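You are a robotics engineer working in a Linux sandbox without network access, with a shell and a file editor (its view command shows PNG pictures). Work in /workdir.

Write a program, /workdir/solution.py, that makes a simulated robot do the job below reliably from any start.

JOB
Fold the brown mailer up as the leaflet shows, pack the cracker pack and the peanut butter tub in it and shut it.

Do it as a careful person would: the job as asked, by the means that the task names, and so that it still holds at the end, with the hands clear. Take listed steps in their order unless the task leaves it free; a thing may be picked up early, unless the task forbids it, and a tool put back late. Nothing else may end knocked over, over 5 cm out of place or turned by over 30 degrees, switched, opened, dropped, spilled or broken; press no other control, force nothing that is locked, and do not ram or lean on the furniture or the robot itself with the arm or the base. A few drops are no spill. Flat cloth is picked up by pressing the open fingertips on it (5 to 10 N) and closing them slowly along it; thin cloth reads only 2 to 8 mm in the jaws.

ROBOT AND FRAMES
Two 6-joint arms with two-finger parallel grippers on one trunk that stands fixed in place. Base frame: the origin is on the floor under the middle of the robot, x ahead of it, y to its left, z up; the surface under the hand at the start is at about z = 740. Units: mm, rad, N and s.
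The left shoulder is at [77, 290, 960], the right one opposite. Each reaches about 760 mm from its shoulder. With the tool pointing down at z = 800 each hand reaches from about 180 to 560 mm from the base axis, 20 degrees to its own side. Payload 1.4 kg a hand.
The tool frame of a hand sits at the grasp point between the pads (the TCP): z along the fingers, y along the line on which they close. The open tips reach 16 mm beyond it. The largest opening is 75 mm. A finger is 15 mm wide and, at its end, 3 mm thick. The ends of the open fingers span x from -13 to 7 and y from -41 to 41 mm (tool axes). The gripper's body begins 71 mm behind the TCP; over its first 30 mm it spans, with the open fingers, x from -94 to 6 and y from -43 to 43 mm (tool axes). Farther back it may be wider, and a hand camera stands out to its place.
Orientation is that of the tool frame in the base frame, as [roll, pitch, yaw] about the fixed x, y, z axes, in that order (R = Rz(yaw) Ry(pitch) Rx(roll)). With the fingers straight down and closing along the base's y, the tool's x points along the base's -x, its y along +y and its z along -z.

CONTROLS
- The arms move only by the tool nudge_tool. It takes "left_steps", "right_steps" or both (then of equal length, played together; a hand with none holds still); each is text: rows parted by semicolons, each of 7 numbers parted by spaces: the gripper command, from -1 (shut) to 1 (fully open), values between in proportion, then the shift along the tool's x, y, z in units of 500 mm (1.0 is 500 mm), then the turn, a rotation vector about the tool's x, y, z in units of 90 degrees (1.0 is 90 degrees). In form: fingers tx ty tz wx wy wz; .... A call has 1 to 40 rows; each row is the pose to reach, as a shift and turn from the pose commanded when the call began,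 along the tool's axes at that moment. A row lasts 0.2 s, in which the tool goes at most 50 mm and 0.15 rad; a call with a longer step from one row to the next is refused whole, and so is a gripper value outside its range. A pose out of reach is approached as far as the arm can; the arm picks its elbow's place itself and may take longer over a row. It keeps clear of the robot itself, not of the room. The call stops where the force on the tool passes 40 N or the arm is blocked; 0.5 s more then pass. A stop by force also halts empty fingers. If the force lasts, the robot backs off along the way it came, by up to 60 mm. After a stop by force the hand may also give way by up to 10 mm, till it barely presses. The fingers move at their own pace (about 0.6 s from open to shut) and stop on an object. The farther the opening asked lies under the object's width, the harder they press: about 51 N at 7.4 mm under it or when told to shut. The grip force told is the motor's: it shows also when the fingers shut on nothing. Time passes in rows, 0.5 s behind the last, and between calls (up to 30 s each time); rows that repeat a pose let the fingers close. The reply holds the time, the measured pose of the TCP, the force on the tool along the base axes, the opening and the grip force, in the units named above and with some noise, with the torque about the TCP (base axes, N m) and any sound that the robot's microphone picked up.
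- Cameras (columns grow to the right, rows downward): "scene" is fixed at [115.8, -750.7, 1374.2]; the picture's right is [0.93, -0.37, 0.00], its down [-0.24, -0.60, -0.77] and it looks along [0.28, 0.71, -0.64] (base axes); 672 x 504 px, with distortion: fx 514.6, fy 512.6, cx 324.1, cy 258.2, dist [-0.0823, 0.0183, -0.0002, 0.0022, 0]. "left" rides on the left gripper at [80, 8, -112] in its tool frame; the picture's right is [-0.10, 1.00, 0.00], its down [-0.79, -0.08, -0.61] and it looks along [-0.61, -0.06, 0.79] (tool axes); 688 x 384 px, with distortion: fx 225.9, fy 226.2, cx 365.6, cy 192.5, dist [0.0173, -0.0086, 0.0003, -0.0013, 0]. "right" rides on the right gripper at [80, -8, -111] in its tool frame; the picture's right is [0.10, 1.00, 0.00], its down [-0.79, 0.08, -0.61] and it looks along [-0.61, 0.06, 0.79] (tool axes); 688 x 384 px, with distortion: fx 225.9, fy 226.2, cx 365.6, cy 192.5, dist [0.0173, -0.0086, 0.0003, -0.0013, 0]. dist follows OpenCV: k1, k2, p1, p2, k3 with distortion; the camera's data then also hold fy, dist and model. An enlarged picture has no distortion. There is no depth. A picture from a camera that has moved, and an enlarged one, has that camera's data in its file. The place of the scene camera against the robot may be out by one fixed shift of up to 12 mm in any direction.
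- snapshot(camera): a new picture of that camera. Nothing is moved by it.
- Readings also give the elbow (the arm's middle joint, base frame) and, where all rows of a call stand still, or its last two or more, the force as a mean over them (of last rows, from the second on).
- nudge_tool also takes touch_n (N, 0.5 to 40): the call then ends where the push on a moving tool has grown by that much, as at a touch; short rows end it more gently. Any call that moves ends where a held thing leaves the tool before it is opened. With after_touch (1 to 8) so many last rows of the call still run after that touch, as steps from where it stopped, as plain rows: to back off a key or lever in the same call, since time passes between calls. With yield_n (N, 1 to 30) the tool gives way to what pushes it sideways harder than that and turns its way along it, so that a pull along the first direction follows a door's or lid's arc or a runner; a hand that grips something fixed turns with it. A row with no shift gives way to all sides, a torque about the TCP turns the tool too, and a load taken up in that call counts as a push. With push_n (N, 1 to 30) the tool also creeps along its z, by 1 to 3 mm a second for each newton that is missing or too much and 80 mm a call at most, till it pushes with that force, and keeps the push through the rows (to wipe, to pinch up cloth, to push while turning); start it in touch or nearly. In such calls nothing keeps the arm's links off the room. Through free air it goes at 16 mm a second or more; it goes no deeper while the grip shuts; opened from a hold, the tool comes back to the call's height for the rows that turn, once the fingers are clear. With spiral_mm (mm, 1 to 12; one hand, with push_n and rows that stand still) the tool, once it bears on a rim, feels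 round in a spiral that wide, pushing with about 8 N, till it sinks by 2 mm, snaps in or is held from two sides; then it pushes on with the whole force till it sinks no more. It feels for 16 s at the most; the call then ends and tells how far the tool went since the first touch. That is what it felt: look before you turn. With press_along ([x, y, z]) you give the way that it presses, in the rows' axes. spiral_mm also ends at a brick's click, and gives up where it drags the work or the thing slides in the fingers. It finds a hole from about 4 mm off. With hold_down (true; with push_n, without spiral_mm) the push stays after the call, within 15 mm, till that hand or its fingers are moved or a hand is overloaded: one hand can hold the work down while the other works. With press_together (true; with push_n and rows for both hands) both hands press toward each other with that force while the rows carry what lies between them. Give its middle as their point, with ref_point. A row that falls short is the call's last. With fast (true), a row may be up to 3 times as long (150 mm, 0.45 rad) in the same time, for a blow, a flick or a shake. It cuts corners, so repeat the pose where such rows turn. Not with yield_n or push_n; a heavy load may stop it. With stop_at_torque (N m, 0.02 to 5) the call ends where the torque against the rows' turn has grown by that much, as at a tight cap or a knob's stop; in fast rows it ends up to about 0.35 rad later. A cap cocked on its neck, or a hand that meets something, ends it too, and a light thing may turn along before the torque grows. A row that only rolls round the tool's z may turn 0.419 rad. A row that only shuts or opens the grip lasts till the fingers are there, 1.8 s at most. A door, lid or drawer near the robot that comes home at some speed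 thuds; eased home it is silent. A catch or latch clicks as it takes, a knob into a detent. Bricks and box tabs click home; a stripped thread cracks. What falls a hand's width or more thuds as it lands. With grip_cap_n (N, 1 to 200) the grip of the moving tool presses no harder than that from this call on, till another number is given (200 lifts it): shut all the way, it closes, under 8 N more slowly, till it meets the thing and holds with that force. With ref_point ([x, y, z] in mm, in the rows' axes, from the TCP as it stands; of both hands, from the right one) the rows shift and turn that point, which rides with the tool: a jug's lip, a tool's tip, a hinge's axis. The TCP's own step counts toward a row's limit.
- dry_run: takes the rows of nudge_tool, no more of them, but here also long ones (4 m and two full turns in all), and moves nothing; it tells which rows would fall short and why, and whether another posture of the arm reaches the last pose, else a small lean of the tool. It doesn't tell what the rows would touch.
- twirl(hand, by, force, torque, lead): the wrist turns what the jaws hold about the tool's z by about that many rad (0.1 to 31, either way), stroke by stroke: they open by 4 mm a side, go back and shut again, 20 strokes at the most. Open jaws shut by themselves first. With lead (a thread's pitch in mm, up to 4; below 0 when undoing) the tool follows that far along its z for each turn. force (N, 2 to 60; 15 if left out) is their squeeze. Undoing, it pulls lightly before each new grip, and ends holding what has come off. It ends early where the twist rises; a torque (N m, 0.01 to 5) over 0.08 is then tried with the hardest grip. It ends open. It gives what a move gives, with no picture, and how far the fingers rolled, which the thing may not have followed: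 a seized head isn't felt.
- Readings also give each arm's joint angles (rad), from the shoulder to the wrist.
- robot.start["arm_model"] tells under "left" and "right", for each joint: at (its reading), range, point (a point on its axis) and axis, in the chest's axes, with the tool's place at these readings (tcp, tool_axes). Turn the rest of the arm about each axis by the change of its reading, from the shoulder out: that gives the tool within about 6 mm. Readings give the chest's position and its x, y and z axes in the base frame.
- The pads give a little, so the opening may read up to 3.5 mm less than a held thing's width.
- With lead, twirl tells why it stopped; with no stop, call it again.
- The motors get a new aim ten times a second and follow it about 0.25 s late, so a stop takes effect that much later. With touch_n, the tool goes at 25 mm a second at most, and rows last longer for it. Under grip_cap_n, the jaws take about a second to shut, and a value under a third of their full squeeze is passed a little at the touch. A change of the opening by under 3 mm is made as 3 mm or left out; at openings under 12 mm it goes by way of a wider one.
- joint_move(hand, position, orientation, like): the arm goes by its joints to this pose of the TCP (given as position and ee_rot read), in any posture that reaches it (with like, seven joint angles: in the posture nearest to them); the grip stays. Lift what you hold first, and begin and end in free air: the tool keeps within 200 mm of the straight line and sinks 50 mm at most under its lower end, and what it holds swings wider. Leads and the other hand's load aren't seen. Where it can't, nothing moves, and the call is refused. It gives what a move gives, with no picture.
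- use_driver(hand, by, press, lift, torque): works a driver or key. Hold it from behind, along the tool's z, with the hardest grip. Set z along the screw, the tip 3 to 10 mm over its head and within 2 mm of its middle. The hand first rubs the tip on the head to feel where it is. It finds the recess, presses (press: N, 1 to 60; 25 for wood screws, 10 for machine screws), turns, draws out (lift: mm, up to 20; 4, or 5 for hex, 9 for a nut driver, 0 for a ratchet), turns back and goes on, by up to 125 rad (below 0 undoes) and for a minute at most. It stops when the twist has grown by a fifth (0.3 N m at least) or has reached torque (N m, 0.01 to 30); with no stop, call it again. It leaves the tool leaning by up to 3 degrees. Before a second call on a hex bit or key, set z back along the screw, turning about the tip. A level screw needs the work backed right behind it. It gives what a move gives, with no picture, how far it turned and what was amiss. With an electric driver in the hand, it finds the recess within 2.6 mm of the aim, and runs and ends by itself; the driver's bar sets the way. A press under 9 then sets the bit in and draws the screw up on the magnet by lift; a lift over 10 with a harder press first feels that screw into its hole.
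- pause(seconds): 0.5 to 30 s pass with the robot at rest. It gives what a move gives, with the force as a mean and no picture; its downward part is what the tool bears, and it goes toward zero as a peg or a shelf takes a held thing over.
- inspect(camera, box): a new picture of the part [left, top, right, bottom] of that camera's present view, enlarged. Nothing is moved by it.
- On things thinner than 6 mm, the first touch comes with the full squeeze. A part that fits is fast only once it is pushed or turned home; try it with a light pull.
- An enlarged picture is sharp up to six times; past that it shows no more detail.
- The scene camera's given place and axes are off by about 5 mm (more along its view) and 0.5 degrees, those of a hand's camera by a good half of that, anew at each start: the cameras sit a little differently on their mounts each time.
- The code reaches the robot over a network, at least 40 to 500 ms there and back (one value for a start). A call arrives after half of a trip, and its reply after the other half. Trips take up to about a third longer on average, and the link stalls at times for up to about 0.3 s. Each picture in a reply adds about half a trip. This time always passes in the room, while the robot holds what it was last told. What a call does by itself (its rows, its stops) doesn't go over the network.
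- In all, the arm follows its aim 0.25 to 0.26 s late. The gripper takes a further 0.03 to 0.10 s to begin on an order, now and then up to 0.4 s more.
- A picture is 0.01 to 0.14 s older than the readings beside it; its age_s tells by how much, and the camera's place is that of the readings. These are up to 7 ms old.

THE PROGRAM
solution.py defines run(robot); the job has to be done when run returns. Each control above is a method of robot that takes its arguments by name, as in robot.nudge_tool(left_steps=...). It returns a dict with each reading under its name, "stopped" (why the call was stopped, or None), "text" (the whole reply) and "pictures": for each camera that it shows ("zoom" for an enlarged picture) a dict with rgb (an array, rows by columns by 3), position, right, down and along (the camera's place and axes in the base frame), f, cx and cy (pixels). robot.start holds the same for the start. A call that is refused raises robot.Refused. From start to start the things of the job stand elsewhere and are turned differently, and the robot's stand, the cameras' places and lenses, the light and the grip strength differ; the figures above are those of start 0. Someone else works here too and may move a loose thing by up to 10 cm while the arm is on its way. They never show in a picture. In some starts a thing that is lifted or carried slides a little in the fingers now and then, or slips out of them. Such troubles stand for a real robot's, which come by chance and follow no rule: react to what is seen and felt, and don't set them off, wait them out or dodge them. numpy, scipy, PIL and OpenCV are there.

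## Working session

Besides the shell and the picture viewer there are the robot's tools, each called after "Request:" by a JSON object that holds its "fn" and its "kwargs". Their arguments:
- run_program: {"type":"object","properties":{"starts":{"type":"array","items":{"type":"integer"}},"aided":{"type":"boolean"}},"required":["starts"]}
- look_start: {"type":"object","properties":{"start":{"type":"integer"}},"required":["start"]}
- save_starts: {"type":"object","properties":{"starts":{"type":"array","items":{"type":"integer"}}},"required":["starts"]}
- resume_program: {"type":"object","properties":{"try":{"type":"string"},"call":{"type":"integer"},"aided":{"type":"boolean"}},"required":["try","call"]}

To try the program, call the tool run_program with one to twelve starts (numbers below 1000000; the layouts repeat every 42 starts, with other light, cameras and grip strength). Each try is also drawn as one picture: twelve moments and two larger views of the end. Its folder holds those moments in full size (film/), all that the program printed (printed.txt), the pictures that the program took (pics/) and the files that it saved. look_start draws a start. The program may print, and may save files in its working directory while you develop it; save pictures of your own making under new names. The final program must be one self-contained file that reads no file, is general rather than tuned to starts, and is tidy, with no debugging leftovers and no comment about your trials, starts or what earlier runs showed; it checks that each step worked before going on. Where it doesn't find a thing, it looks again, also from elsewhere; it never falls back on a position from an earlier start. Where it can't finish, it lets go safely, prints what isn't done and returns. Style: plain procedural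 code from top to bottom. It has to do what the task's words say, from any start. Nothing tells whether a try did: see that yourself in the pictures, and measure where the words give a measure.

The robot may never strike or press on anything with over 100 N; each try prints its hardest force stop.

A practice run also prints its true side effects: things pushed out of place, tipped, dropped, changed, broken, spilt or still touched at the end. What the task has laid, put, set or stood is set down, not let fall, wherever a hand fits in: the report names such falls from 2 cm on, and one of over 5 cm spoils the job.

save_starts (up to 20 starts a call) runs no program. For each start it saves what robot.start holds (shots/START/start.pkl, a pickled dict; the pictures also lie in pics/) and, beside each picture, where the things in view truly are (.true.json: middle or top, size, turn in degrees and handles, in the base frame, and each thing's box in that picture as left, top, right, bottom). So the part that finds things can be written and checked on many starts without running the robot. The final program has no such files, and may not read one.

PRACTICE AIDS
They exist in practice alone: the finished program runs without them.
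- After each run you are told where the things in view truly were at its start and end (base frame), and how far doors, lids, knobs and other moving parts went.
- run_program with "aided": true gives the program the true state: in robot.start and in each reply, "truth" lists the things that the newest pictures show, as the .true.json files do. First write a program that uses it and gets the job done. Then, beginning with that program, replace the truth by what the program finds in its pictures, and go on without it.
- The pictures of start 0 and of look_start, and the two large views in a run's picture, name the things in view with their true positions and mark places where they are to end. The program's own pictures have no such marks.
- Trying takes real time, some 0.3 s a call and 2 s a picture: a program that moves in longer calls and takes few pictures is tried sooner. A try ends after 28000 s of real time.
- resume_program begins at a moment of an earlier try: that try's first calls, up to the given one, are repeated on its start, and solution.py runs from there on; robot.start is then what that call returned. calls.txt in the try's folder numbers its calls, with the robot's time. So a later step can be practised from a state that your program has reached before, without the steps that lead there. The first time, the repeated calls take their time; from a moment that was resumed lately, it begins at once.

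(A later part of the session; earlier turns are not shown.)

```bash
cd /workdir && cat src/f_hands.py src/g_survey.py src/h_walls.py
```

```text
# ---------------------------------------------------------------- hand poses and plain moves

ON_TABLE = pose((0, 0, TABLE))
VIEWPOINTS = ((-30, 155, 130, 35, 20, 10), (-50, 130, 170, 15, 10, 15), (-10, 190, 150, 60, 25, 10))
LID_VIEWPOINTS = ((-100, 165, 200, 100, 35, 0), (-20, 280, 190, 20, 10, 10), (10, 180, 290, 20, 10, 20))


def other(hand):
    return HANDS[1 - HANDS.index(hand)]


def polar(radius, degrees):
    return radius * np.array([np.cos(np.radians(degrees)), np.sin(np.radians(degrees))])


def fold(name):
    return state['folds'].get(name, 0.0)


def mailer_place():
    return state['x'][BLOCK['mailer']].copy()


def spot(hand, u, w, z, yaw=0.0, out=0.0, lean=0.0, frame=None):
    """The pose with the fingertips at u, w (towards the hand's own side) and z of the mailer.

    In degrees: yaw turns the fingers' heel inwards, out tips the hand to its own side, lean tips it to the robot.
    """
    s = SIDE[hand]
    R = turn('zyx', -s * yaw, -lean, -s * out) @ DOWN
    return (mailer_pose() if frame is None else frame) @ pose(np.array([u, s * w, z]) - R @ TIP, R)


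def raised(T, height):
    return pose((0, 0, height)) @ T


def backed(T, distance):
    return T @ pose((0, 0, -distance))


def within_reach(hand, T):
    """T, tipped about the fingertips towards the shoulder as far as the arm needs."""
    tip = carry(T, TIP)
    axis = np.cross(tip - (60, 300 * SIDE[hand], 0), (0, 0, 1))
    axis /= np.linalg.norm(axis)
    tipped = {degrees: pose(tip, spin(np.radians(degrees) * axis)) @ pose(-tip) @ T for degrees in range(0, 50, 2)}
    return tipped[max(tipped, key=lambda degrees: min(joint_margin(hand, tipped[degrees]), 0.13) - degrees / 400)]


def pushing(hand, T, force):
    """The aim for pushing at T with a force given along u, w and z."""
    return pressing(hand, T, mailer_pose()[:3, :3] @ np.multiply(force, (1, SIDE[hand], 1)))


def press_down(goals, newtons):
    """Lands the fingertips gently on their places and leaves them pressing there."""
    move({hand: raised(T, 18) for hand, T in goals.items()}, step=25)
    move({hand: [T, pressing(hand, T, (0, 0, -newtons))] for hand, T in goals.items()}, step=6)


def lift_off(hands, height):
    move({hand: [tool(hand), raised(tool(hand), 12), within_reach(hand, raised(tool(hand), height))]
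          for hand in hands}, step=20)


def shut_on_card(hands):
    move({hand: [(aimed(hand), 0)] * 5 for hand in hands}, grip_cap_n=200)
    return all(state['reply'][hand + '_opening'] > 1.2 for hand in hands)


def let_go(hands, opening):
    """Takes the load off the arms, so that they don't spring away, and opens the hands."""
    move({hand: [tool(hand)] * 2 for hand in hands}, step=8)
    move({hand: [(aimed(hand), opening)] * 5 for hand in hands}, grip_cap_n=200)


def stand_back(hands=HANDS, viewpoint=VIEWPOINTS[0]):
    move({hand: (within_reach(hand, spot(hand, *viewpoint)), 0) for hand in hands})
    resync(hands)


def measure(ranges=None, hands=HANDS, viewpoints=VIEWPOINTS):
    """Takes the hands back and looks at the mailer, from other places too if need be."""
    loosen(4, 2)
    for viewpoint in viewpoints:
        stand_back(hands, viewpoint)
        if look(ranges, hands):
            return
    raise Failure('the mailer can no longer be made out')


# ---------------------------------------------------------------- finding and placing the blank

STATION = 380.0


def find_blank():
    for x, y, yaw in ((330, 130, 35), (300, 200, 60), (380, 110, 15)):
        move({hand: (spot(hand, x, y, 170, yaw, frame=ON_TABLE), 0) for hand in HANDS})
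        views = [take_view(camera) for camera in HANDS]
        match, place = max((search_blank(view) for view in views), key=lambda pair: pair[0]['score'])
        forget_mailer(place, (18, 18, 5))
        absorb(match)
        if min(match_view(view)['support'] for view in views) > 0.3:
            for view in views:
                absorb(match_view(view))
            state['station'] = np.clip(STATION, mailer_place()[0] - 35, mailer_place()[0] + 10)
            return
        state['x'][:60], state['P'] = np.r_[ARM_MEAN, ARM_MEAN], np.diag(np.r_[ARM_SPREAD, ARM_SPREAD, np.ones(9)] ** 2)
    raise Failure('the mailer was not found')


def survey(*viewpoints):
    """Looks at the flat blank from several poses, which also tells how far off the arms' readings are."""
    for viewpoint in viewpoints:
        frame = pose(mailer_pose()[:3, 3])
        move({hand: (within_reach(hand, spot(hand, *viewpoint, frame)), 0) for hand in HANDS})
        look()


def slide_mailer(goal):
    """Drags the blank to goal (x, y, turn) under both hands' fingertips, which turn along with it."""
    frames = [pose((x, y, TABLE), turn('z', heading)) for x, y, heading in np.linspace(mailer_place(), goal, 6)]
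    touch = {hand: np.clip(3 * SIDE[hand] * mailer_place()[2], 0, 100) for hand in HANDS}
    paths = {hand: [within_reach(hand, spot(hand, u, 145, CARD, 35, 12, 0, frame)) for frame in frames]
             for hand, u in touch.items()}
    move({hand: (within_reach(hand, raised(path[0], 100)), 0) for hand, path in paths.items()})
    press_down({hand: path[0] for hand, path in paths.items()}, 9)
    pulls = {hand: carry(path[-1], TIP) - carry(path[-2], TIP) for hand, path in paths.items()}
    move({hand: [pressing(hand, T, 5 * pulls[hand] / (np.linalg.norm(pulls[hand]) + 1.5) - (0, 0, 9)) for T in path[1:]]
          for hand, path in paths.items()}, step=12)
    for _ in range(2):
        misses = {hand: (carry(path[-1], TIP) - carry(tool(hand), TIP)) * (1, 1, 0) for hand, path in paths.items()}
        move({hand: pose(np.clip(miss, -15, 15)) @ aimed(hand) for hand, miss in misses.items()}, step=6)
    left, right = (carry(tool(hand), TIP)[:2] for hand in HANDS)
    slant = np.arctan2(touch['right'] - touch['left'], 290)
    heading = np.degrees(np.arctan2(right[0] - left[0], left[1] - right[1]) - slant)
    lift_off(HANDS, 90)
    forget_mailer((*(left + right) / 2 - polar(sum(touch.values()) / 2, heading), heading), (7, 7, 4))


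def off_station(tolerance):
    return (abs(mailer_place() - (state['station'], 0, 0)) > tolerance).any()


def square_blank():
    """Lays the blank straight before the robot, short of the leaflet behind it and of the table's edge."""
    for viewpoints in ([(-30, 130, 70, 0, 40, 0), (20, 130, 140, 40, 4, 20)],
                       [(20, 150, 60, 70, 10, -10)], VIEWPOINTS[:1]):
        if off_station((10, 12, 3)):
            slide_mailer((state['station'], 0, 0))
        survey(*viewpoints)


def keep_station():
    """Slides the blank back if it has strayed from where the hands can work on it."""
    for _ in range(4):
        if not off_station((18, 25, 7)):
            return
        slide_mailer((state['station'], 0, 0))
        measure()
    raise Failure('the mailer could not be laid straight')


# ---------------------------------------------------------------- raising flat panels

def about_crease(T, name, degrees):
    """T carried round with a panel as that is turned on by so many degrees."""
    _, point, axis, _ = PANELS[name]
    crease = mailer_pose() @ panel_poses(state['folds'])[name] @ pose((*point, CARD / 2))
    return crease @ pose(rotation=spin(np.radians(degrees) * np.r_[axis, 0.0])) @ inverse(crease) @ T


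def prise(hand, astride, name, length):
    """Lifts a flat panel: one finger presses behind its crease, the other grips its edge, and the wrist turns."""
    place = inverse(mailer_pose()) @ astride
    thumb = min((TIP + (0, 39, 0), TIP - (0, 39, 0)), key=lambda p: np.linalg.norm(carry(place, p)[:2]))
    inward = astride[:3, :3] @ (thumb - TIP) / 39
    move({hand: (raised(astride, 90), 75)})
    move({hand: raised(astride, 10)}, step=25)
    settle({hand: raised(astride, 8)}, 1.0)
    lag = (carry(aimed(hand), TIP) - carry(tool(hand), TIP)) * (1, 1, 0)
    move({hand: [pose(lag) @ astride, pressing(hand, astride, (0, 0, -18), 0.35 * thumb + 0.65 * TIP)]}, step=5)
    leaning = pressing(hand, astride, 3 * inward - (0, 0, 18), (thumb + TIP) / 2)
    move({hand: [leaning] + [(leaning, length - 3.5)] * 2}, step=8, grip_cap_n=200)
    start = pose(carry(tool(hand), TIP) - carry(astride, TIP) + (0, 0, 2)) @ astride
    arc = [about_crease(start, name, angle) for angle in np.linspace(0, 50, 16)]
    arc = arc[:8] + [T for T in arc[8:] if joint_margin(hand, T) > 0.08]
    move({hand: [(pressing(hand, T, 3 * inward - (0, 0, 19), thumb), length - 8.5) for T in arc]}, step=6, grip_cap_n=12)
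    set_grip(hand, 75)
    move({hand: [tool(hand), raised(arc[-2], 22), raised(arc[6], 60), raised(astride, 100)]}, step=15)


def push_over(hand, at, crease, length, start, stiffness, newtons, dwell):
    """Takes a raised panel by its edge with the pad of one finger and folds it flat onto its neighbour.

    at(s, z, opening) is the hand's pose with that finger s out from the mailer's middle and z high;
    stiffness is the force at the edge for each degree that the crease is strained.
    """
    inward = carry(at(0, 0, 0), TIP) - carry(at(1, 0, 0), TIP)

    def pad_at(s, z, opening, force=(0, 0)):
        return pressing(hand, at(s, z, opening), force[0] * inward - (0, 0, force[1])), opening

    overlap = min(15, length * np.sin(np.radians(start)) - 6)
    path = []
    for degrees in np.r_[np.linspace(start, 90, 8), 105, 120, 135, 150, 165, 176]:
        spring = stiffness * min(degrees - start, 11 + 0.4 * degrees) * (1 if degrees <= 90 else 1.3)
        force = polar(spring, degrees - 90) + polar(np.interp(degrees, (35, 70), (3.5, 0)), degrees)
        s, z = polar(length, degrees) + (1, -overlap) if degrees <= 90 else polar(length - 16, degrees) + (0, 3)
        path.append(pad_at(crease + s, z, np.interp(degrees, (25, 75), (75, 32)), force))
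    s, z = polar(length, start) + (crease + 9, -overlap)
    move({hand: [pad_at(s, 95, 75), pad_at(s, z + 12, 75)]}, step=25)
    move({hand: at(s, z, 75)}, step=7)
    settle({hand: at(s, z, 75)})
    flat = crease - length + 16
    away = [pad_at(flat, 8, 32), pad_at(flat + 12, 40, 32), pad_at(crease + 8, 60, 50), pad_at(crease + 14, 100, 50)]
    move({hand: path + [pad_at(flat + 4, 5, 32, (0, newtons))] * dwell + away}, step=7)


def prise_up(hand, astride, name, length, least):
    """Prises a flat panel till it stays high enough for a finger to get hold of."""
    for _ in range(5):
        keep_station()
        if fold(name) > least:
            return
        prise(hand, astride(), name, length)
        measure({name: (0, 48)})
    if fold(name) <= 11:
        raise Failure('the %s panel could not be lifted' % name)


def fold_back_ear(hand):
    """Folds a back ear right over onto its wall, from where it springs back to upright."""
    name, holder = hand + ' back ear', other(hand)
    lean = np.interp(state['station'], (330, 410), (18, 26))

    def at(s, z, opening):
        return spot(hand, 95, *((s, z) - polar(opening / 2, -10)), 0, 10, lean)

    for attempt in range(3):
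        prise_up(hand, lambda: spot(hand, 92, 135, 2.5, 0, 2.2, lean), name, 61.5, 13 + 5 * attempt)
        hold = spot(holder, 95, 40, CARD, 0, 15, lean)
        move({holder: raised(hold, 100)})
        press_down({holder: hold}, 18)
        push_over(hand, at, 105, 61.5, fold(name), 0.03, 4, 1 + 3 * attempt)
        lift_off([holder], 100)
        measure({name: (0, 111)})
        if fold(name) > 83:
            return
    raise Failure('the %s does not stay up' % name)


# ---------------------------------------------------------------- the front wall and its ears

def fold_front_wall():
    """Folds the front wall right over onto the floor, from where it springs back to upright."""
    def at(s, z, opening):
        return spot('right', opening / 2 - s, 65, z, 90, 25)

    for attempt in range(3):
        prise_up('right', lambda: spot('right', -99.5, 50, 2, 90, 8, 2.2), 'front', 68, 18.5 + 2 * attempt)
        hold = spot('left', 30, 55, CARD, 90, 25)
        move({'left': raised(hold, 110), 'right': spot('right', -100, 90, 110, 90, 20)})
        press_down({'left': hold}, 25)
        push_over('right', at, 66.5, 68, min(fold('front'), 85), 0.085, 18, 10 + 10 * attempt)
        lift_off(['left'], 110)
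        measure({'front': (9, 111), 'left front ear': (-69, 9), 'right front ear': (-69, 9)})
        if fold('front') > 86:
            state['station'] = min(state['station'], STATION)
            return
    raise Failure('the front wall does not stay up')


def on_front_wall(hand, w):
    return spot(hand, -72.5, w, 42, 90, 27, 8)


def hold_front_wall(hand):
    grasp = on_front_wall(hand, 63)
    move({hand: [(raised(grasp, 60), 40), raised(grasp, 35)]})
    move({hand: grasp}, step=15)
    set_grip(hand, 0)
    move({hand: pressing(hand, tool(hand), (0, 0, -10))}, step=8)


def ear_jaws(hand, degrees, z=38):
    """One finger behind a front ear that stands at this angle, the other in front of the wall."""
    w, u = polar(42, degrees) + (105, -72) + polar(6, degrees - 90)
    front = min(u, -86)
    return spot(hand, (u + front) / 2, w, z, 90, 27, 4), u - front


def fold_front_ear(hand):
    """Sweeps a front ear round with one finger and squeezes it against the wall, which the other hand holds."""
    name, holder = hand + ' front ear', other(hand)
    for attempt in range(3):
        keep_station()
        start, shut = fold(name) - 22, on_front_wall(hand, 64)
        hold_front_wall(holder)
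        move({hand: [ear_jaws(hand, start, 100), ear_jaws(hand, start, 75)]}, step=30)
        move({hand: [ear_jaws(hand, degrees) for degrees in np.linspace(start, 165, 12)]}, step=8)
        move({hand: [(shut, 20)] + [(shut, 0)] * (3 + 3 * attempt) + [(shut, 22)] * 2
              + [ear_jaws(hand, degrees) for degrees in (165, 150, 130, 110, 90, 70)] + [ear_jaws(hand, 70, 100)]}, step=12)
        move({holder: pressing(holder, about_crease(tool(holder), 'front', 7.5), (0, 0, -10))}, step=4)
        let_go([holder], 36)
        lift_off([holder], 60)
        measure({'front': (60, 102), name: (-60, 111)})
        if fold(name) > 83:
            return
    raise Failure('the %s does not stay in' % name)


# ---------------------------------------------------------------- the back wall

def ear_grip():
    """The u and z at which the back ears are pinched."""
    return polar(54, fold('back') + 46) + (66.5, 1.5)


def least_lean():
    """The farther out the back ears are, the more the hands have to lean to reach them."""
    return np.interp(mailer_place()[0] + ear_grip()[0], (388, 476, 515, 540), (-14, -3, 6, 14))


def take_back_ears(hands, lean):
    u, z = ear_grip()
    grasps = {hand: spot(hand, u, 105, z, lean=lean) for hand in hands}
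    move({hand: (within_reach(hand, raised(T, 60)), 36) for hand, T in grasps.items()})
    move({hand: [within_reach(hand, raised(T, 35)), T] for hand, T in grasps.items()}, step=15)
    settle(grasps)
    return shut_on_card(hands)


def leave_back_ears(hands):
    let_go(hands, 36)
    move({hand: [backed(tool(hand), 45), pose((0, 20 * SIDE[hand], 30)) @ backed(tool(hand), 60)]
          for hand in hands}, step=20)


def turn_back_wall(hands, degrees, goal):
    """Turns the wall by the ears that are held and, as the lid leaves the table, draws the mailer to goal.

    Pressing down keeps the floor on the table, but it opposes the turn until the grip has passed over the crease.
    """
    start, paths = mailer_place(), {hand: [] for hand in hands}
    for share in np.linspace(0, 1, 9):
        angle, (x, y, heading) = fold('back') + share * (degrees - fold('back')), start + share ** 2 * (goal - start)
        drawn = pose((x, y, TABLE), turn('z', heading)) @ inverse(mailer_pose())
        force = (0, 0, -np.interp(angle, (35, 60, 80), (2, 6, 15)) / len(hands))
        for hand in hands:
            paths[hand].append(pressing(hand, drawn @ about_crease(tool(hand), 'back', angle - fold('back')), force))
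    move(paths, step=6)
    state['folds'] = {'lid': -5.0, 'flap': 0.0, **state['folds'], 'back': degrees}
    state['x'][BLOCK['mailer']] = goal
    loosen(np.linalg.norm(goal - start) / 8, np.linalg.norm(goal - start) / 25)


def hold_back_wall():
    """Leaves the left hand holding the back wall just short of upright and the mailer down."""
    for _ in range(3):
        keep_station()
        lean = least_lean()
        if take_back_ears(HANDS, lean):
            state['station'] = STATION
            turn_back_wall(HANDS, min(62, fold('back') + 50 - lean), np.array([STATION, 0, 0]))
            leave_back_ears(['left'])
            measure({'back': (15, 75)}, ['left'])
            if fold('back') > 38 and take_back_ears(['left'], max(fold('back') - 55, least_lean())):
                break
        leave_back_ears(HANDS)
        measure({'back': (0, 45)})
    else:
        raise Failure('the back wall could not be raised')
    leave_back_ears(['right'])
    stand_back(['right'])
    for _ in range(4):
        turn_back_wall(['left'], 87.3, mailer_place())
        measure({'back': (70, 100)}, ['right'])
        if 85.5 < fold('back') < 88.5:
            return
    if not 82 < fold('back') < 91:
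        raise Failure('the back wall could not be held upright')


def make_room_in_front():
    """Too near the robot for work on the front wall: the back wall is raised first, and the mailer drawn out by it.

    The floor is held down while the wall is eased back, or the lid would swing the mailer over.
    """
    if state['station'] < STATION - 12:
        hold_back_wall()
        pause(6)
        hold = spot('right', -40, 45, CARD, 90, 20)
        move({'right': raised(hold, 110)})
        press_down({'right': hold}, 10)
        turn_back_wall(['left'], 54, mailer_place())
        leave_back_ears(['left'])
        lift_off(['right'], 110)
        measure({'back': (24, 60)})
```

```bash
cd /workdir && cat src/i_roll.py src/j_goods.py
```

```text
# ---------------------------------------------------------------- rolling the side walls

OUTER, INNER = 1, -1
TRAY_STATION = np.array([375.0, -4, 0])


def astride_side(hand, w, z, out=0.0):
    """Across the middle of a side, leaning well away from the upright lid."""
    return spot(hand, 1, w, z, 0, out, 29)


def finger_at(hand, which, w, z, opening, out, inward=0, down=0):
    """The aim and opening that put the outer or the inner fingertip at w and z, pushing inwards and down."""
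    w, z = (w, z) - which * polar(opening / 2, -out)
    force = mailer_pose()[:3, :3] @ (0, -SIDE[hand] * inward, -down)
    return pressing(hand, astride_side(hand, w, z, out), force, TIP + (0, which * SIDE[hand] * opening / 2, 0)), opening


def finger_place(hand, which):
    tip = TIP + (0, which * SIDE[hand] * state['reply'][hand + '_opening'] / 2, 0)
    return carry(inverse(mailer_pose()) @ tool(hand), tip) * (1, SIDE[hand], 1)


def raise_side(hand, tilt):
    """The other hand tips the tray, so that a finger gets under the side's edge and can raise it."""
    keeper = other(hand)
    level, edge = aimed(keeper), mailer_pose() @ pose((0, SIDE[keeper] * 108, 0))
    move({keeper: edge @ pose(rotation=turn('x', tilt * SIDE[hand])) @ inverse(edge) @ level}, step=5)
    move({hand: [finger_at(hand, OUTER, 280, 90, 75, 40), finger_at(hand, OUTER, 275, 24, 75, 40)]}, step=25)
    move({hand: [finger_at(hand, OUTER, 268, 9, 75, 40), finger_at(hand, OUTER, 234, 9, 75, 40)]}, step=8)
    move({keeper: level, hand: finger_at(hand, OUTER, 234, 18, 75, 40)}, step=5)
    arc = ((127, 22, 40), (124, 45, 40), (114, 65, 35), (100, 80, 27), (90, 89, 20))
    move({hand: [finger_at(hand, OUTER, *polar(radius, degrees) + (108.3, 1.5), 75, out, 3 * np.sin(np.radians(degrees)))
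                 for radius, degrees, out in arc]}, step=8)


def break_top_crease(hand):
    """Pushes just above the narrow top strip, which a push on the far edge would leave straight.

    If the strip comes to rest on the back wall's end, that wall is eased back a little.
    If the finger slides down the wall, it starts again higher up.
    """
    push = [finger_at(hand, OUTER, w, z, 75, 20, inward, down)
            for w, z, inward, down in ((105, 89, 6, 4), (101, 87, 8, 9), (96, 83, 7, 14), (92, 77, 4, 15))]
    for attempt in range(3):
        move({hand: raised(aimed(hand), 90 + 3 * attempt - finger_place(hand, OUTER)[2])}, step=5)
        move({hand: [raised(T, 3 * attempt * share) for (T, _), share in zip(push, (1, 1, 0.5, 0))]}, step=2.5)
        _, w, z = finger_place(hand, OUTER)
        if z > 71 and w < 92 and 'back' not in state['latched']:
            move({hand: finger_at(hand, OUTER, 94, 79, 75, 20, 2, 4)}, step=5)
            turn_back_wall([other(hand)], fold('back') - 3, mailer_place())
            move({hand: push[-1]}, step=5)
        if finger_place(hand, OUTER)[1] < 92:
            break
        move({hand: [finger_at(hand, OUTER, w, z, 75, 20) for w, z in ((118, 78), (116, 98), (103, 98))]}, step=6)
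    else:
        raise Failure('the top of the %s wall could not be bent' % hand)
    move({hand: [finger_at(hand, OUTER, w, z, 75, out)
                 for w, z, out in ((92, 76, 20), (105, 90, 20), (150, 90, 30), (175, 110, 30), (180, 160, 30))]}, step=12)


def stand_side_up(hand):
    """Leaves a side sprung halfway back, with its inner wall pointing up."""
    outer, top = hand + ' outer', hand + ' top'
    for tilt in (6.5, 8, 9.5):
        raise_side(hand, tilt)
        break_top_crease(hand)
        state['folds'] = {**state['folds'], outer: 50.0, top: 52.0, hand + ' inner': 3.0}
        loosen(6, 3)
        look({outer: (0, 90), top: (0, 66)}, [hand])
        if fold(outer) > 35 and fold(top) > 30:
            return
    raise Failure('the %s side could not be raised' % hand)


def roll_inner_wall(hand):
    """Takes the inner wall over the ears and down with the inner finger, while the outer one stands the outer wall up.

    The fingertip stays well short of the free edge, towards which it creeps. Gives False if the jaws could not close.
    """
    stages = ((140, 102, 55, 35, 0), (110, 108, 63, 35, 0), (86, 102, 64, 35, 1), (66, 91, 63, 35, 2), (52, 75, 64, 27, 2),
              (51, 55, 60, 17, 3), (58, 38, 52, 9, 3), (68, 27, 43, 0, 3), (77, 20, 34, 0, 3), (85, 18, 26, 0, 0),
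              (92, 18, 19, 0, -2))
    move({hand: [finger_at(hand, INNER, 200, 165, 40, 35), finger_at(hand, INNER, 190, 102, 40, 35)]}, step=20)
    move({hand: [finger_at(hand, INNER, w, z, opening, out, down=down) for w, z, opening, out, down in stages]}, step=7)
    return state['reply'][hand + '_opening'] < 26


def seat_tabs(hand):
    """Squeezes the double wall lightly till the tabs stand over their slots, then slides the grip down till they click.

    A click may go unheard, so a wall that no longer springs against the jaws also counts as fast.
    """
    for _ in range(3):
        move({hand: [tool(hand)] * 2}, step=8)
        for _ in range(6):
            set_grip(hand, 14)
            if set_grip(hand, 8.5) < 9.6 and state['reply'][hand + '_grip_force'] < 14:
                break
        start = tool(hand)
        for newtons in (14, 20):
            if state['clicks'] < 2:
                move({hand: [pushing(hand, start, (0, 0, -newtons))] * 2}, step=4)
        if state['clicks'] >= 2:
            return True
        let_go([hand], 16)
        move({hand: astride_side(hand, 104, 20)}, step=5)
    set_grip(hand, 30)
    return set_grip(hand, 14) < 16 and state['reply'][hand + '_grip_force'] < 2.5


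def hold_side_wall(hand):
    grasp = astride_side(hand, 105, 28)
    move({hand: [(backed(grasp, 95), 45), backed(grasp, 60)]})
    move({hand: grasp}, step=15)
    if not shut_on_card([hand]):
        raise Failure('the %s wall could not be held' % hand)
    move({hand: pushing(hand, tool(hand), (0, 0, -15))}, step=6)


def leave_side_wall(hand, opening=40):
    let_go([hand], opening)
    move({hand: backed(tool(hand), 90)}, step=15)


def roll_side(hand):
    stand_side_up(hand)
    state['clicks'] = 0
    for _ in range(3):
        if roll_inner_wall(hand) and seat_tabs(hand):
            break
        leave_side_wall(hand, 75)
        measure({hand + ' outer': (30, 90), hand + ' inner': (0, 90)}, [hand])
    else:
        raise Failure('the tabs of the %s wall did not click into their slots' % hand)
    leave_side_wall(hand)
    fast = {'front': 89.5, 'back': 88.0, hand + ' front ear': 90.0, hand + ' back ear': 90.0,
            hand + ' outer': 90.0, hand + ' top': 80.5, hand + ' inner': 99.5}
    state['folds'] = {**state['folds'], **fast}
    state['latched'].update(fast)


def change_holder():
    measure(hands=['right'])
    hold_side_wall('right')
    leave_back_ears(['left'])
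    measure(hands=['left'])


def draw_tray():
    """Draws the tray, by the wall that the right hand holds, to where the hands can work on the lid."""
    grasp = inverse(mailer_pose()) @ tool('right')
    state['x'][BLOCK['mailer']] = TRAY_STATION
    move({'right': pushing('right', mailer_pose() @ grasp, (0, 0, -2))}, step=6)
    loosen(6, 2)


def press_top(hand):
    """Presses the top strip level, which sets the tabs deep in their slots."""
    top = spot(hand, 0, 102, 72, 90, -5, 20)
    move({hand: (raised(top, 70), 0)})
    move({hand: raised(top, 15)}, step=25)
    settle({hand: raised(top, 12)})
    lag = pose((carry(aimed(hand), TIP) - carry(tool(hand), TIP)) * (1, 1, 0))
    move({hand: [lag @ top] + [lag @ pressing(hand, top, (0, 0, -16))] * 8}, step=6)
    lift_off([hand], 70)
    stand_back([hand])
    state['folds'] = {**state['folds'], hand + ' top': 86.5, hand + ' inner': 93.5}


# ---------------------------------------------------------------- the goods

PACK, TUB = 'cracker pack', 'peanut butter tub'
GRIP_HEIGHT = 4.0
RING = np.array([polar(1, degrees) for degrees in range(0, 360, 15)])
GOODS = {
    PACK: {'outline': np.array([(56, 28), (-56, 28), (-56, -28), (56, -28.0)]), 'width': 56, 'coloured': (0, 19),
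           'hue': -1, 'hand': 'right', 'berth': 27},
    TUB: {'outline': 26 * RING, 'width': 52, 'coloured': (17, 24), 'hue': 1, 'hand': 'left', 'berth': 55}}


def footprint(name, place):
    return GOODS[name]['outline'] @ turn('z', place[2])[:2, :2].T + place[:2]


def on_level(view, where, height):
    """Where the rays through these pixels meet the level at this height."""
    T = camera_pose(view)
    rays = np.c_[where, np.ones(len(where))] @ np.linalg.inv(view['K']).T @ T[:3, :3].T
    return T[:2, 3] + rays[:, :2] * ((height - T[2, 3]) / np.minimum(rays[:, 2], -0.05))[:, None]


def fit_good(view, name, contour, base):
    """The place (x, y, turn) that explains an outline in the picture, and the misfit in millimetres."""
    low, high = base + np.array(GOODS[name]['coloured'])
    eye, points = camera_pose(view)[:3, 3], on_level(view, contour, high)
    near_hidden = sample(cv2.dilate(view['hidden'], np.ones((5, 5)), borderValue=1), contour, 1.0) > 0.5
    clear = ~near_hidden[(points @ RING.T).argmax(0)]
    extent = (points @ RING.T).max(0)[clear]

    def misses(place):
        top = footprint(name, place)
        outline = np.vstack([top, eye[:2] + (top - eye[:2]) * (eye[2] - high) / (eye[2] - low)])
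        return np.r_[(outline @ RING[clear].T).max(0) + place[3] - extent, 0.7 * place[3], 1e-3 * place[2]]

    if clear.sum() < 12:
        return None, np.inf
    fits = [least_squares(misses, (*points.mean(0), heading, 0), loss='soft_l1') for heading in (-60, 0, 60)]
    best = min(fits, key=lambda fit: fit.cost)
    return best.x[:3], np.sqrt(np.mean(best.fun ** 2))


def on_far_rim(view, place, height):
    """Corrects the tub's place by the rim that faces away from the camera: the near one shines, or a wall hides it."""
    T = camera_pose(view)
    outward = np.array([polar(1, degrees) for degrees in range(0, 360, 4)])
    outward = outward[outward @ (T[:2, 3] - place[:2]) < 0]
    shifts = np.mgrid[-9:9.1:0.5, -9:9.1:0.5].reshape(2, -1).T

    def ring(radius):
        points = place[:2] + shifts[:, None] + radius * outward
        return pixels(view, carry(inverse(T), np.dstack([points, np.full(points.shape[:2], height)])))

    inside, outside = ring(24.5), ring(27.5)
    steps = (sample(view['hue'], inside) - sample(view['hue'], outside)) * (1 - sample(view['hidden'], outside, 1.0))
    scores = np.clip(steps, 0, 0.8).sum(1) * (1 - (shifts ** 2).sum(1) / 600)
    return place + np.r_[shifts[scores.argmax()], 0]


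def spot_good(view, name, near, radius, base):
    """The place of a good whose underside is at the height base, within radius of near; None if it doesn't show."""
    hue, found = GOODS[name]['hue'] * view['hue'], [(None, np.inf)]
    around = cv2.medianBlur(cv2.resize(np.uint8(np.clip(hue * 40 + 128, 0, 255)), None, fx=0.125, fy=0.125), 41)
    contrast = hue - (cv2.resize(around, hue.shape[::-1]) - 128.0) / 40
    for level in (0.45, 0.7, 1.0):
        mask = cv2.morphologyEx(np.uint8((contrast > level) & (view['hidden'] < 0.5)), cv2.MORPH_CLOSE, np.ones((3, 3)))
        for contour in cv2.findContours(mask, cv2.RETR_EXTERNAL, cv2.CHAIN_APPROX_NONE)[0]:
            contour = np.float32(contour[:, 0])
            hull = cv2.convexHull(np.float32(on_level(view, contour, base + 20)))
            size = cv2.contourArea(hull) / cv2.contourArea(np.float32(GOODS[name]['outline']))
            if len(contour) > 25 and 0.5 < size < 2 and np.linalg.norm(hull[:, 0].mean(0) - near[:2]) < radius:
                found.append(fit_good(view, name, contour, base))
    place, misfit = min(found, key=lambda pair: pair[1])
    if misfit < 3.5:
        return on_far_rim(view, place, base + GOODS[TUB]['coloured'][1]) if name == TUB else place


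def find_good(name):
    """Searches the table on the good's own side."""
    hand = GOODS[name]['hand']
    for x, y, z, lean in ((350, 350, 190, 20), (350, 480, 190, 20), (400, 290, 170, 30), (300, 310, 200, 0)):
        move({hand: (spot(hand, x, y, z, 0, 0, lean, ON_TABLE), 0)})
        place = spot_good(take_view(hand), name, (450, SIDE[hand] * 370), 330, TABLE)
        if place is not None:
            return place
    raise Failure('the %s was not found' % name)


def over_good(name, place, height):
    """The hand across a good at place, its fingertips at this height, turned the way that the arm reaches best."""
    hand = GOODS[name]['hand']

    def across(yaw, level):
        return within_reach(hand, spot(hand, 0, 0, 0, yaw, frame=pose((*place[:2], level))))

    def ease(yaw):
        T = across(yaw, TABLE + 70)
        return min(joint_margin(hand, T), 0.4) - T[2, 2] - abs(yaw - 90) / 1000

    yaws = -SIDE[hand] * place[2] % 180 - np.array([0, 180]) if name == PACK else (90, 60, 30)
    return across(max(yaws, key=ease), height)


def holding(name):
    hand = GOODS[name]['hand']
    return state['opening'][hand] == 0 and abs(state['reply'][hand + '_opening'] - GOODS[name]['width']) < 6


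def pick_up(name, place):
    """Takes a good from the table, looking at it from close by first, as it may have been moved."""
    hand = GOODS[name]['hand']
    for attempt in range(8):
        move({hand: (over_good(name, place, TABLE + 70) @ pose((-20, 0, 0)), 75)})
        resync([hand])
        seen = spot_good(take_view(hand), name, place, 150, TABLE)
        steady = seen is not None and np.linalg.norm(seen[:2] - place[:2]) < 15
        place = find_good(name) if seen is None else seen
        if steady:
            grasp = over_good(name, place, TABLE + GRIP_HEIGHT)
            move({hand: raised(grasp, 36)}, step=25)
            settle({hand: raised(grasp, 34)})
            lag = (carry(aimed(hand), TIP) - carry(tool(hand), TIP)) * (1, 1, 0)
            move({hand: pose(lag) @ raised(grasp, -8 - attempt)}, step=6)
            set_grip(hand, 0, 12)
            move({hand: raised(grasp, 18)}, step=8)
            if holding(name):
                return
            set_grip(hand, 75)
            lift_off([hand], 60)
    raise Failure('the %s could not be picked up' % name)


def put_down(name, path):
    """Lowers a held good along path and, if it has got there, opens a little. Then the hand goes back up."""
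    hand = GOODS[name]['hand']
    move({hand: path}, step=8)
    if carry(tool(hand), TIP)[2] < carry(path[-1], TIP)[2] + 12:
        set_grip(hand, GOODS[name]['width'] + 10)
    move({hand: [raised(path[-1], 30), within_reach(hand, raised(path[-1], 85))]}, step=15)


def set_aside(name):
    """Sets a held good on the table, well clear of the blank."""
    hand = GOODS[name]['hand']
    place = np.array([420, SIDE[hand] * (340 + GOODS[name]['outline'].max()), 90])
    move({hand: over_good(name, place, max(carry(tool(hand), TIP)[2], TABLE + 22))}, step=20)
    put_down(name, [over_good(name, place, TABLE + GRIP_HEIGHT)])


def clear_away(name):
    """Sets a good farther out if it lies where the blank's side will be worked on. Gives its place."""
    place = find_good(name)
    for _ in range(4):
        if (SIDE[GOODS[name]['hand']] * footprint(name, place)[:, 1]).min() > 320:
            return place
        pick_up(name, place)
        set_aside(name)
        place = find_good(name)
    raise Failure('the %s could not be moved out of the way' % name)


def over_tray(hand, w):
    """Above the tray, and so far to the front that the wrist stays clear of the upright lid."""
    return spot(hand, -35, w, 98, 90)


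def beside_tray(hand):
    return spot(hand, -30, 300, 130, 60)


def in_tray(hand, w, u=4):
    return spot(hand, u, w, CARD + GRIP_HEIGHT + 2, 90, 0, 10)


def lay_in_tray(name):
    """Lowers a held good into the tray, allowing for how it sits in the fingers and for the arm's lag."""
    hand, berth = GOODS[name]['hand'], GOODS[name]['berth']
    look(cameras=[hand], enough=0.42)
    tip = carry(tool(hand), TIP)
    seen = spot_good(take_view(hand), name, tip, 70, tip[2] - GRIP_HEIGHT)
    offset = 0.0 if seen is None else np.clip((tip[:2] - seen[:2]) @ mailer_pose()[:2, 1] * SIDE[hand], -30, 30)
    entry = in_tray(hand, berth + offset + 5)
    move({hand: [raised(entry, 80), raised(entry, 35)]}, step=15)
    put_down(name, [raised(entry, 4), in_tray(hand, berth + offset - 3)])
    move({hand: over_tray(hand, berth + 20)}, step=20)


def spot_in_tray(name):
    """The good's u and w in the tray; None if it isn't there."""
    hand = GOODS[name]['hand']
    move({hand: (over_tray(hand, GOODS[name]['berth'] + 20), 75)})
    look(cameras=[hand], enough=0.42)
    place = spot_good(take_view(hand), name, mailer_place(), 110, TABLE + CARD)
    if place is not None:
        return carry(inverse(mailer_pose()), (*place[:2], TABLE))[:2] * (1, SIDE[hand])


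def berth_good(name):
    """Slides a good in the tray to where the lid's wing can pass beside it. Gives False if it isn't in the tray."""
    hand, berth = GOODS[name]['hand'], GOODS[name]['berth']
    seen = spot_in_tray(name)
    for _ in range(3):
        if seen is None or abs(seen[1] - berth) < 5:
            break
        u, w = np.clip(seen, (-10, 0), (20, 75))
        grasp = in_tray(hand, w, u)
        move({hand: [(raised(grasp, 80), GOODS[name]['width'] + 12), raised(grasp, 35)]}, step=15)
        settle({hand: raised(grasp, 33)})
        move({hand: raised(aimed(hand), -35)}, step=8)
        set_grip(hand, 0, 12)
        slide = mailer_pose()[:3, :3] @ (4 - u, SIDE[hand] * (berth - w + 3 * np.sign(berth - w)), 0)
        put_down(name, [pose(slide) @ tool(hand)])
        seen = spot_in_tray(name)
    return seen is not None


def pack_good(name, place):
    """Lays a good on the tray's floor, so that the lid's wings and flap can go in beside it."""
    hand = GOODS[name]['hand']
    for _ in range(4):
        measure()
        move({side: beside_tray(side) for side in HANDS})
        pick_up(name, place)
        way = [spot(hand, -35, w, z, 90) for w, z in ((310, 22), (230, 22), (190, 98))]
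        if move({hand: way + [over_tray(hand, GOODS[name]['berth'])]}, step=25) and holding(name):
            lay_in_tray(name)
        if holding(name):
            move({hand: way[::-1]}, step=25)
            set_aside(name)
        else:
            packed = berth_good(name)
            move({hand: [over_tray(hand, 190), beside_tray(hand)]})
            if packed:
                return
        place = find_good(name)
    raise Failure('the %s could not be packed' % name)
```

```bash
cd /workdir && cat src/k_lid.py src/z_run.py
```

```text
# ---------------------------------------------------------------- the lid

WINGS = {hand: hand + ' wing' for hand in HANDS}


def measure_lid(ranges, hands=HANDS):
    measure(ranges, hands, LID_VIEWPOINTS)


def on_panel(hand, name, u, w, tipped, changes):
    """The hand astride a panel, its fingertips at u, w of the flat blank, reaching in over the far edge."""
    panel = mailer_pose() @ panel_poses({**state['folds'], **changes})[name]
    return spot(hand, 0, 0, 0, 90, tipped, frame=panel @ pose((u, SIDE[hand] * w, CARD / 2), turn('y', 90)))


def on_wing(hand, degrees):
    return on_panel(hand, WINGS[hand], 205, 128, 48, {WINGS[hand]: degrees})


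def on_flap(flap, lid):
    return on_panel('right', 'flap', 302, 48, 40, {'flap': flap, 'lid': lid})


def lid_frame(degrees):
    """At the lid's hinge: z along the lid, x out of its back."""
    return mailer_pose() @ panel_poses({**state['folds'], 'lid': degrees})['lid'] @ pose((135.5, 0, CARD / 2), turn('y', 90))


def pinch(grasps):
    move({hand: (backed(T, 70), 45) for hand, T in grasps.items()})
    move(grasps, step=15)
    settle(grasps)
    return shut_on_card(list(grasps))


def unpinch(hands):
    let_go(hands, 30)
    move({hand: backed(aimed(hand), 65) for hand in hands}, step=15)


def keep_tray():
    """Draws the tray back by a side wall if it has strayed from where the hands can work on the lid."""
    for _ in range(2):
        if (abs(mailer_place() - TRAY_STATION) < (20, 26, 6)).all() or fold('lid') > 12:
            return
        if pinch({'right': spot('right', -27, 105, 54, lean=34)}):
            draw_tray()
        unpinch(['right'])
        measure_lid({})


def bend_wings():
    """Turns each wing far in by its edge, while the other hand steadies the lid, so that a finger gets a hold on its back."""
    for attempt in range(3):
        if min(fold(name) for name in WINGS.values()) > 56:
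            return
        keep_tray()
        if pinch({hand: on_wing(hand, fold(WINGS[hand])) for hand in HANDS}):
            for hand in HANDS:
                angles = np.r_[np.linspace(fold(WINGS[hand]), 124, 9), [124] * (18 + 10 * attempt), 105, 85, 65, 46]
                move({hand: [on_wing(hand, degrees) for degrees in angles]}, step=12)
            move({hand: on_wing(hand, 62) for hand in HANDS}, step=12)
        unpinch(HANDS)
        measure_lid({'flap': (fold('flap') - 12, fold('flap') + 6), **{name: (0, 84) for name in WINGS.values()}})
    raise Failure("the lid's wings could not be bent")


def bend_flap():
    """Turns the flap far in by its edge. To spare the wrist, the lid is leant back meanwhile and the tray held down."""
    for attempt in range(3):
        if fold('flap') > 58:
            return
        keep_tray()
        start, most = (fold('flap') + 16, fold('lid') - 4), (122, -40)
        hold = spot('left', -15, 102, 72, 90, 22, 15)
        move({'left': (raised(hold, 70), 0)})
        press_down({'left': hold}, 14)
        if pinch({'right': on_flap(*start)}):
            there = [pushing('right', on_flap(*angles), (0, 0, -4)) for angles in np.linspace(start, most, 10)]
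            back = [on_flap(*angles) for angles in np.linspace(most, (62, 12), 6)]
            move({'right': there + there[-1:] * (18 + 10 * attempt) + back + [on_flap(66, 2)]}, step=12)
        unpinch(['right'])
        lift_off(['left'], 70)
        measure_lid({'lid': (-21, 21), 'flap': (0, 84)})
    raise Failure("the lid's flap could not be bent")


def wing_jaws(hand, wing, behind=1.5, inward=0.0):
    """From the side: one finger on the back of a wing, pushing inwards, the other so far behind the lid."""
    w, depth = polar(36, wing) + (97, 0) + polar(4, wing - 90)
    T = spot(hand, (behind - depth) / 2, w, 72, 90, 68, frame=lid_frame(fold('lid')))
    return pushing(hand, T, (0, -inward, 0)), behind + depth


def sweep_wings(gaps):
    """Sweeps both wings round at once, so that the pushes cancel, and squeezes each to its gap against the lid."""
    starts = {hand: min(fold(WINGS[hand]), 90) - 22 for hand in HANDS}
    jaws = {hand: wing_jaws(hand, starts[hand], 12) for hand in HANDS}
    move({hand: [(backed(T, 70), opening), backed(T, 40)] for hand, (T, opening) in jaws.items()})
    move(jaws, step=15)
    settle({hand: T for hand, (T, _) in jaws.items()})
    move({hand: [wing_jaws(hand, start + share * (118 - start), behind, 5.5 * share ** 2)
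                 for share, behind in ((0.33, 12), (0.66, 12), (0.85, 10), (1, 2))]
          + [wing_jaws(hand, degrees, inward=inward) for degrees, inward in ((135, 4.5), (150, 3))]
          + [(wing_jaws(hand, 162, inward=1)[0], gaps[hand])] * 7 for hand, start in starts.items()}, step=6)
    move({hand: [tool(hand), (tool(hand), 25)] + [wing_jaws(hand, degrees, 8) for degrees in (140, 115, 90, 70)]
          + [backed(wing_jaws(hand, 70, 8)[0], 50)] for hand in HANDS}, step=12)


def tuck_wings():
    """Bends the wings till they stand square to the lid by themselves, and so will pass inside the walls."""
    for gap in (15, 12, 9, 6):
        keep_tray()
        sweep_wings({hand: gap if fold(name) < 84 else 22 for hand, name in WINGS.items()})
        measure_lid({'lid': (-15, 15), **{name: (45, 111) for name in WINGS.values()}})
        if min(fold(name) for name in WINGS.values()) >= 84:
            return
    raise Failure("the lid's wings do not stay in")


def on_corner(lid, flap, tipped, opening, newtons=0.0):
    """The right hand over the lid's far edge, its nearer fingertip on the back of the flap, pushing along the lid."""
    place = carry(lid_frame(lid) @ pose((0, 0, 128.5), turn('y', -flap)), (3, 0, 42))
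    T = spot('right', opening / 2, 20, 0, 90, 37, frame=pose(place, mailer_pose()[:3, :3] @ turn('y', -tipped)))
    return pressing('right', T, -newtons * lid_frame(lid)[:3, 2]), opening


def on_lid(lid, tipped, opening, newtons=0.0):
    """The right hand's farther fingertip on the back of the lid."""
    frame = pose(carry(lid_frame(lid), (3, 0, 90)), mailer_pose()[:3, :3] @ turn('y', -tipped))
    return pushing('right', spot('right', -opening / 2, 20, 0, 90, 37, frame=frame), (0, 0, -newtons)), opening


def squeeze_corner():
    """Pushes the flap down against the upright lid, and closes the fingers on the wedge that the two then make."""
    lid, flap = fold('lid'), fold('flap')
    start = on_corner(lid, flap - 10, -3, 62)[0]
    move({'right': (within_reach('right', backed(start, 40)), 62)})
    move({'right': start}, step=15)
    settle({'right': start})
    stages = ((0, 0, -5, 62, 0), (3, 90, -10, 57, 2.5), (7, 105, -13, 52, 4), (11, 120, -17, 45, 4.5), (12, 124, -17, 42, 3))
    move({'right': [on_corner(lid + more, max(flap, degrees), lid + tipped, opening, newtons)
                    for more, degrees, tipped, opening, newtons in stages]}, step=5)


def tuck_flap():
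    """Lowers the squeezed corner till the flap is behind the front wall, and lets the flap go while holding the lid."""
    arc = [about_crease(tool('right'), 'lid', degrees) for degrees in np.linspace(0, 72 - fold('lid'), 9)]
    release = [on_lid(72, 28, 55, 1.5), on_lid(73, 15, 75, 1.5)]
    move({'right': [pushing('right', T, (0, 0, -3)) for T in arc[1:]] + release}, step=6)


def press_lid():
    """Presses the lid home with the farther finger; the hand tips so that the nearer one stays above the front wall."""
    path = [on_lid(degrees, tipped, 75, 4) for degrees, tipped in ((74, 5), (78, -3), (84, -5), (90, -5))]
    move({'right': path + [on_lid(90, -5, 75, 10)] * 15}, step=5)


def flap_tucked():
    return fold('lid') > 62 and fold('flap') > 85


def shut_lid():
    for _ in range(4):
        if flap_tucked():
            move({'right': [(raised(on_lid(fold('lid'), 15, 75)[0], height), 75) for height in (70, 15)]}, step=25)
        else:
            keep_tray()
            squeeze_corner()
            measure_lid({'lid': (-6, 60), 'flap': (45, 147)}, ['left'])
            if fold('flap') > 112:
                tuck_flap()
                measure_lid({'lid': (24, 87), 'flap': (45, 120)}, ['left'])
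        if flap_tucked():
            press_lid()
        set_grip('right', 75)
        lift_off(['right'], 80)
        measure_lid({'lid': (-6, 96), 'flap': (45, 111)})
        if fold('lid') > 86:
            return
    raise Failure('the lid does not stay shut')


# ---------------------------------------------------------------- the job

def withdraw():
    """Sets down a good that is still held, lets go of any card and takes both hands clear."""
    for name in GOODS:
        if holding(name):
            set_aside(name)
    for hand in HANDS:
        let_go([hand], min(75, state['reply'][hand + '_opening'] + 30))
        move({hand: backed(aimed(hand), 60)}, step=15)
    for hand in HANDS:
        move({hand: spot(hand, 300, 330, 190, 30, frame=ON_TABLE)})


def run(robot):
    begin(robot)
    still_to_do = 'folded, packed or shut'
    try:
        find_blank()
        survey((20, 130, 110, 80, 15, 0))
        places = {name: clear_away(name) for name in GOODS}
        square_blank()

        for hand in HANDS:
            fold_back_ear(hand)
        make_room_in_front()
        fold_front_wall()
        for hand in HANDS:
            fold_front_ear(hand)
        hold_back_wall()

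        roll_side('right')
        change_holder()
        roll_side('left')
        draw_tray()
        leave_side_wall('right')
        measure()
        for hand in HANDS:
            press_top(hand)

        still_to_do = 'packed or shut'
        for name, place in places.items():
            pack_good(name, place)

        still_to_do = 'shut'
        measure_lid({'lid': (-9, 9)})
        bend_wings()
        bend_flap()
        tuck_wings()
        shut_lid()
        print('The mailer is folded, packed and shut.')
    except (Failure, robot.Refused) as reason:
        print('The mailer is not %s: %s.' % (still_to_do, reason))
    withdraw()
```

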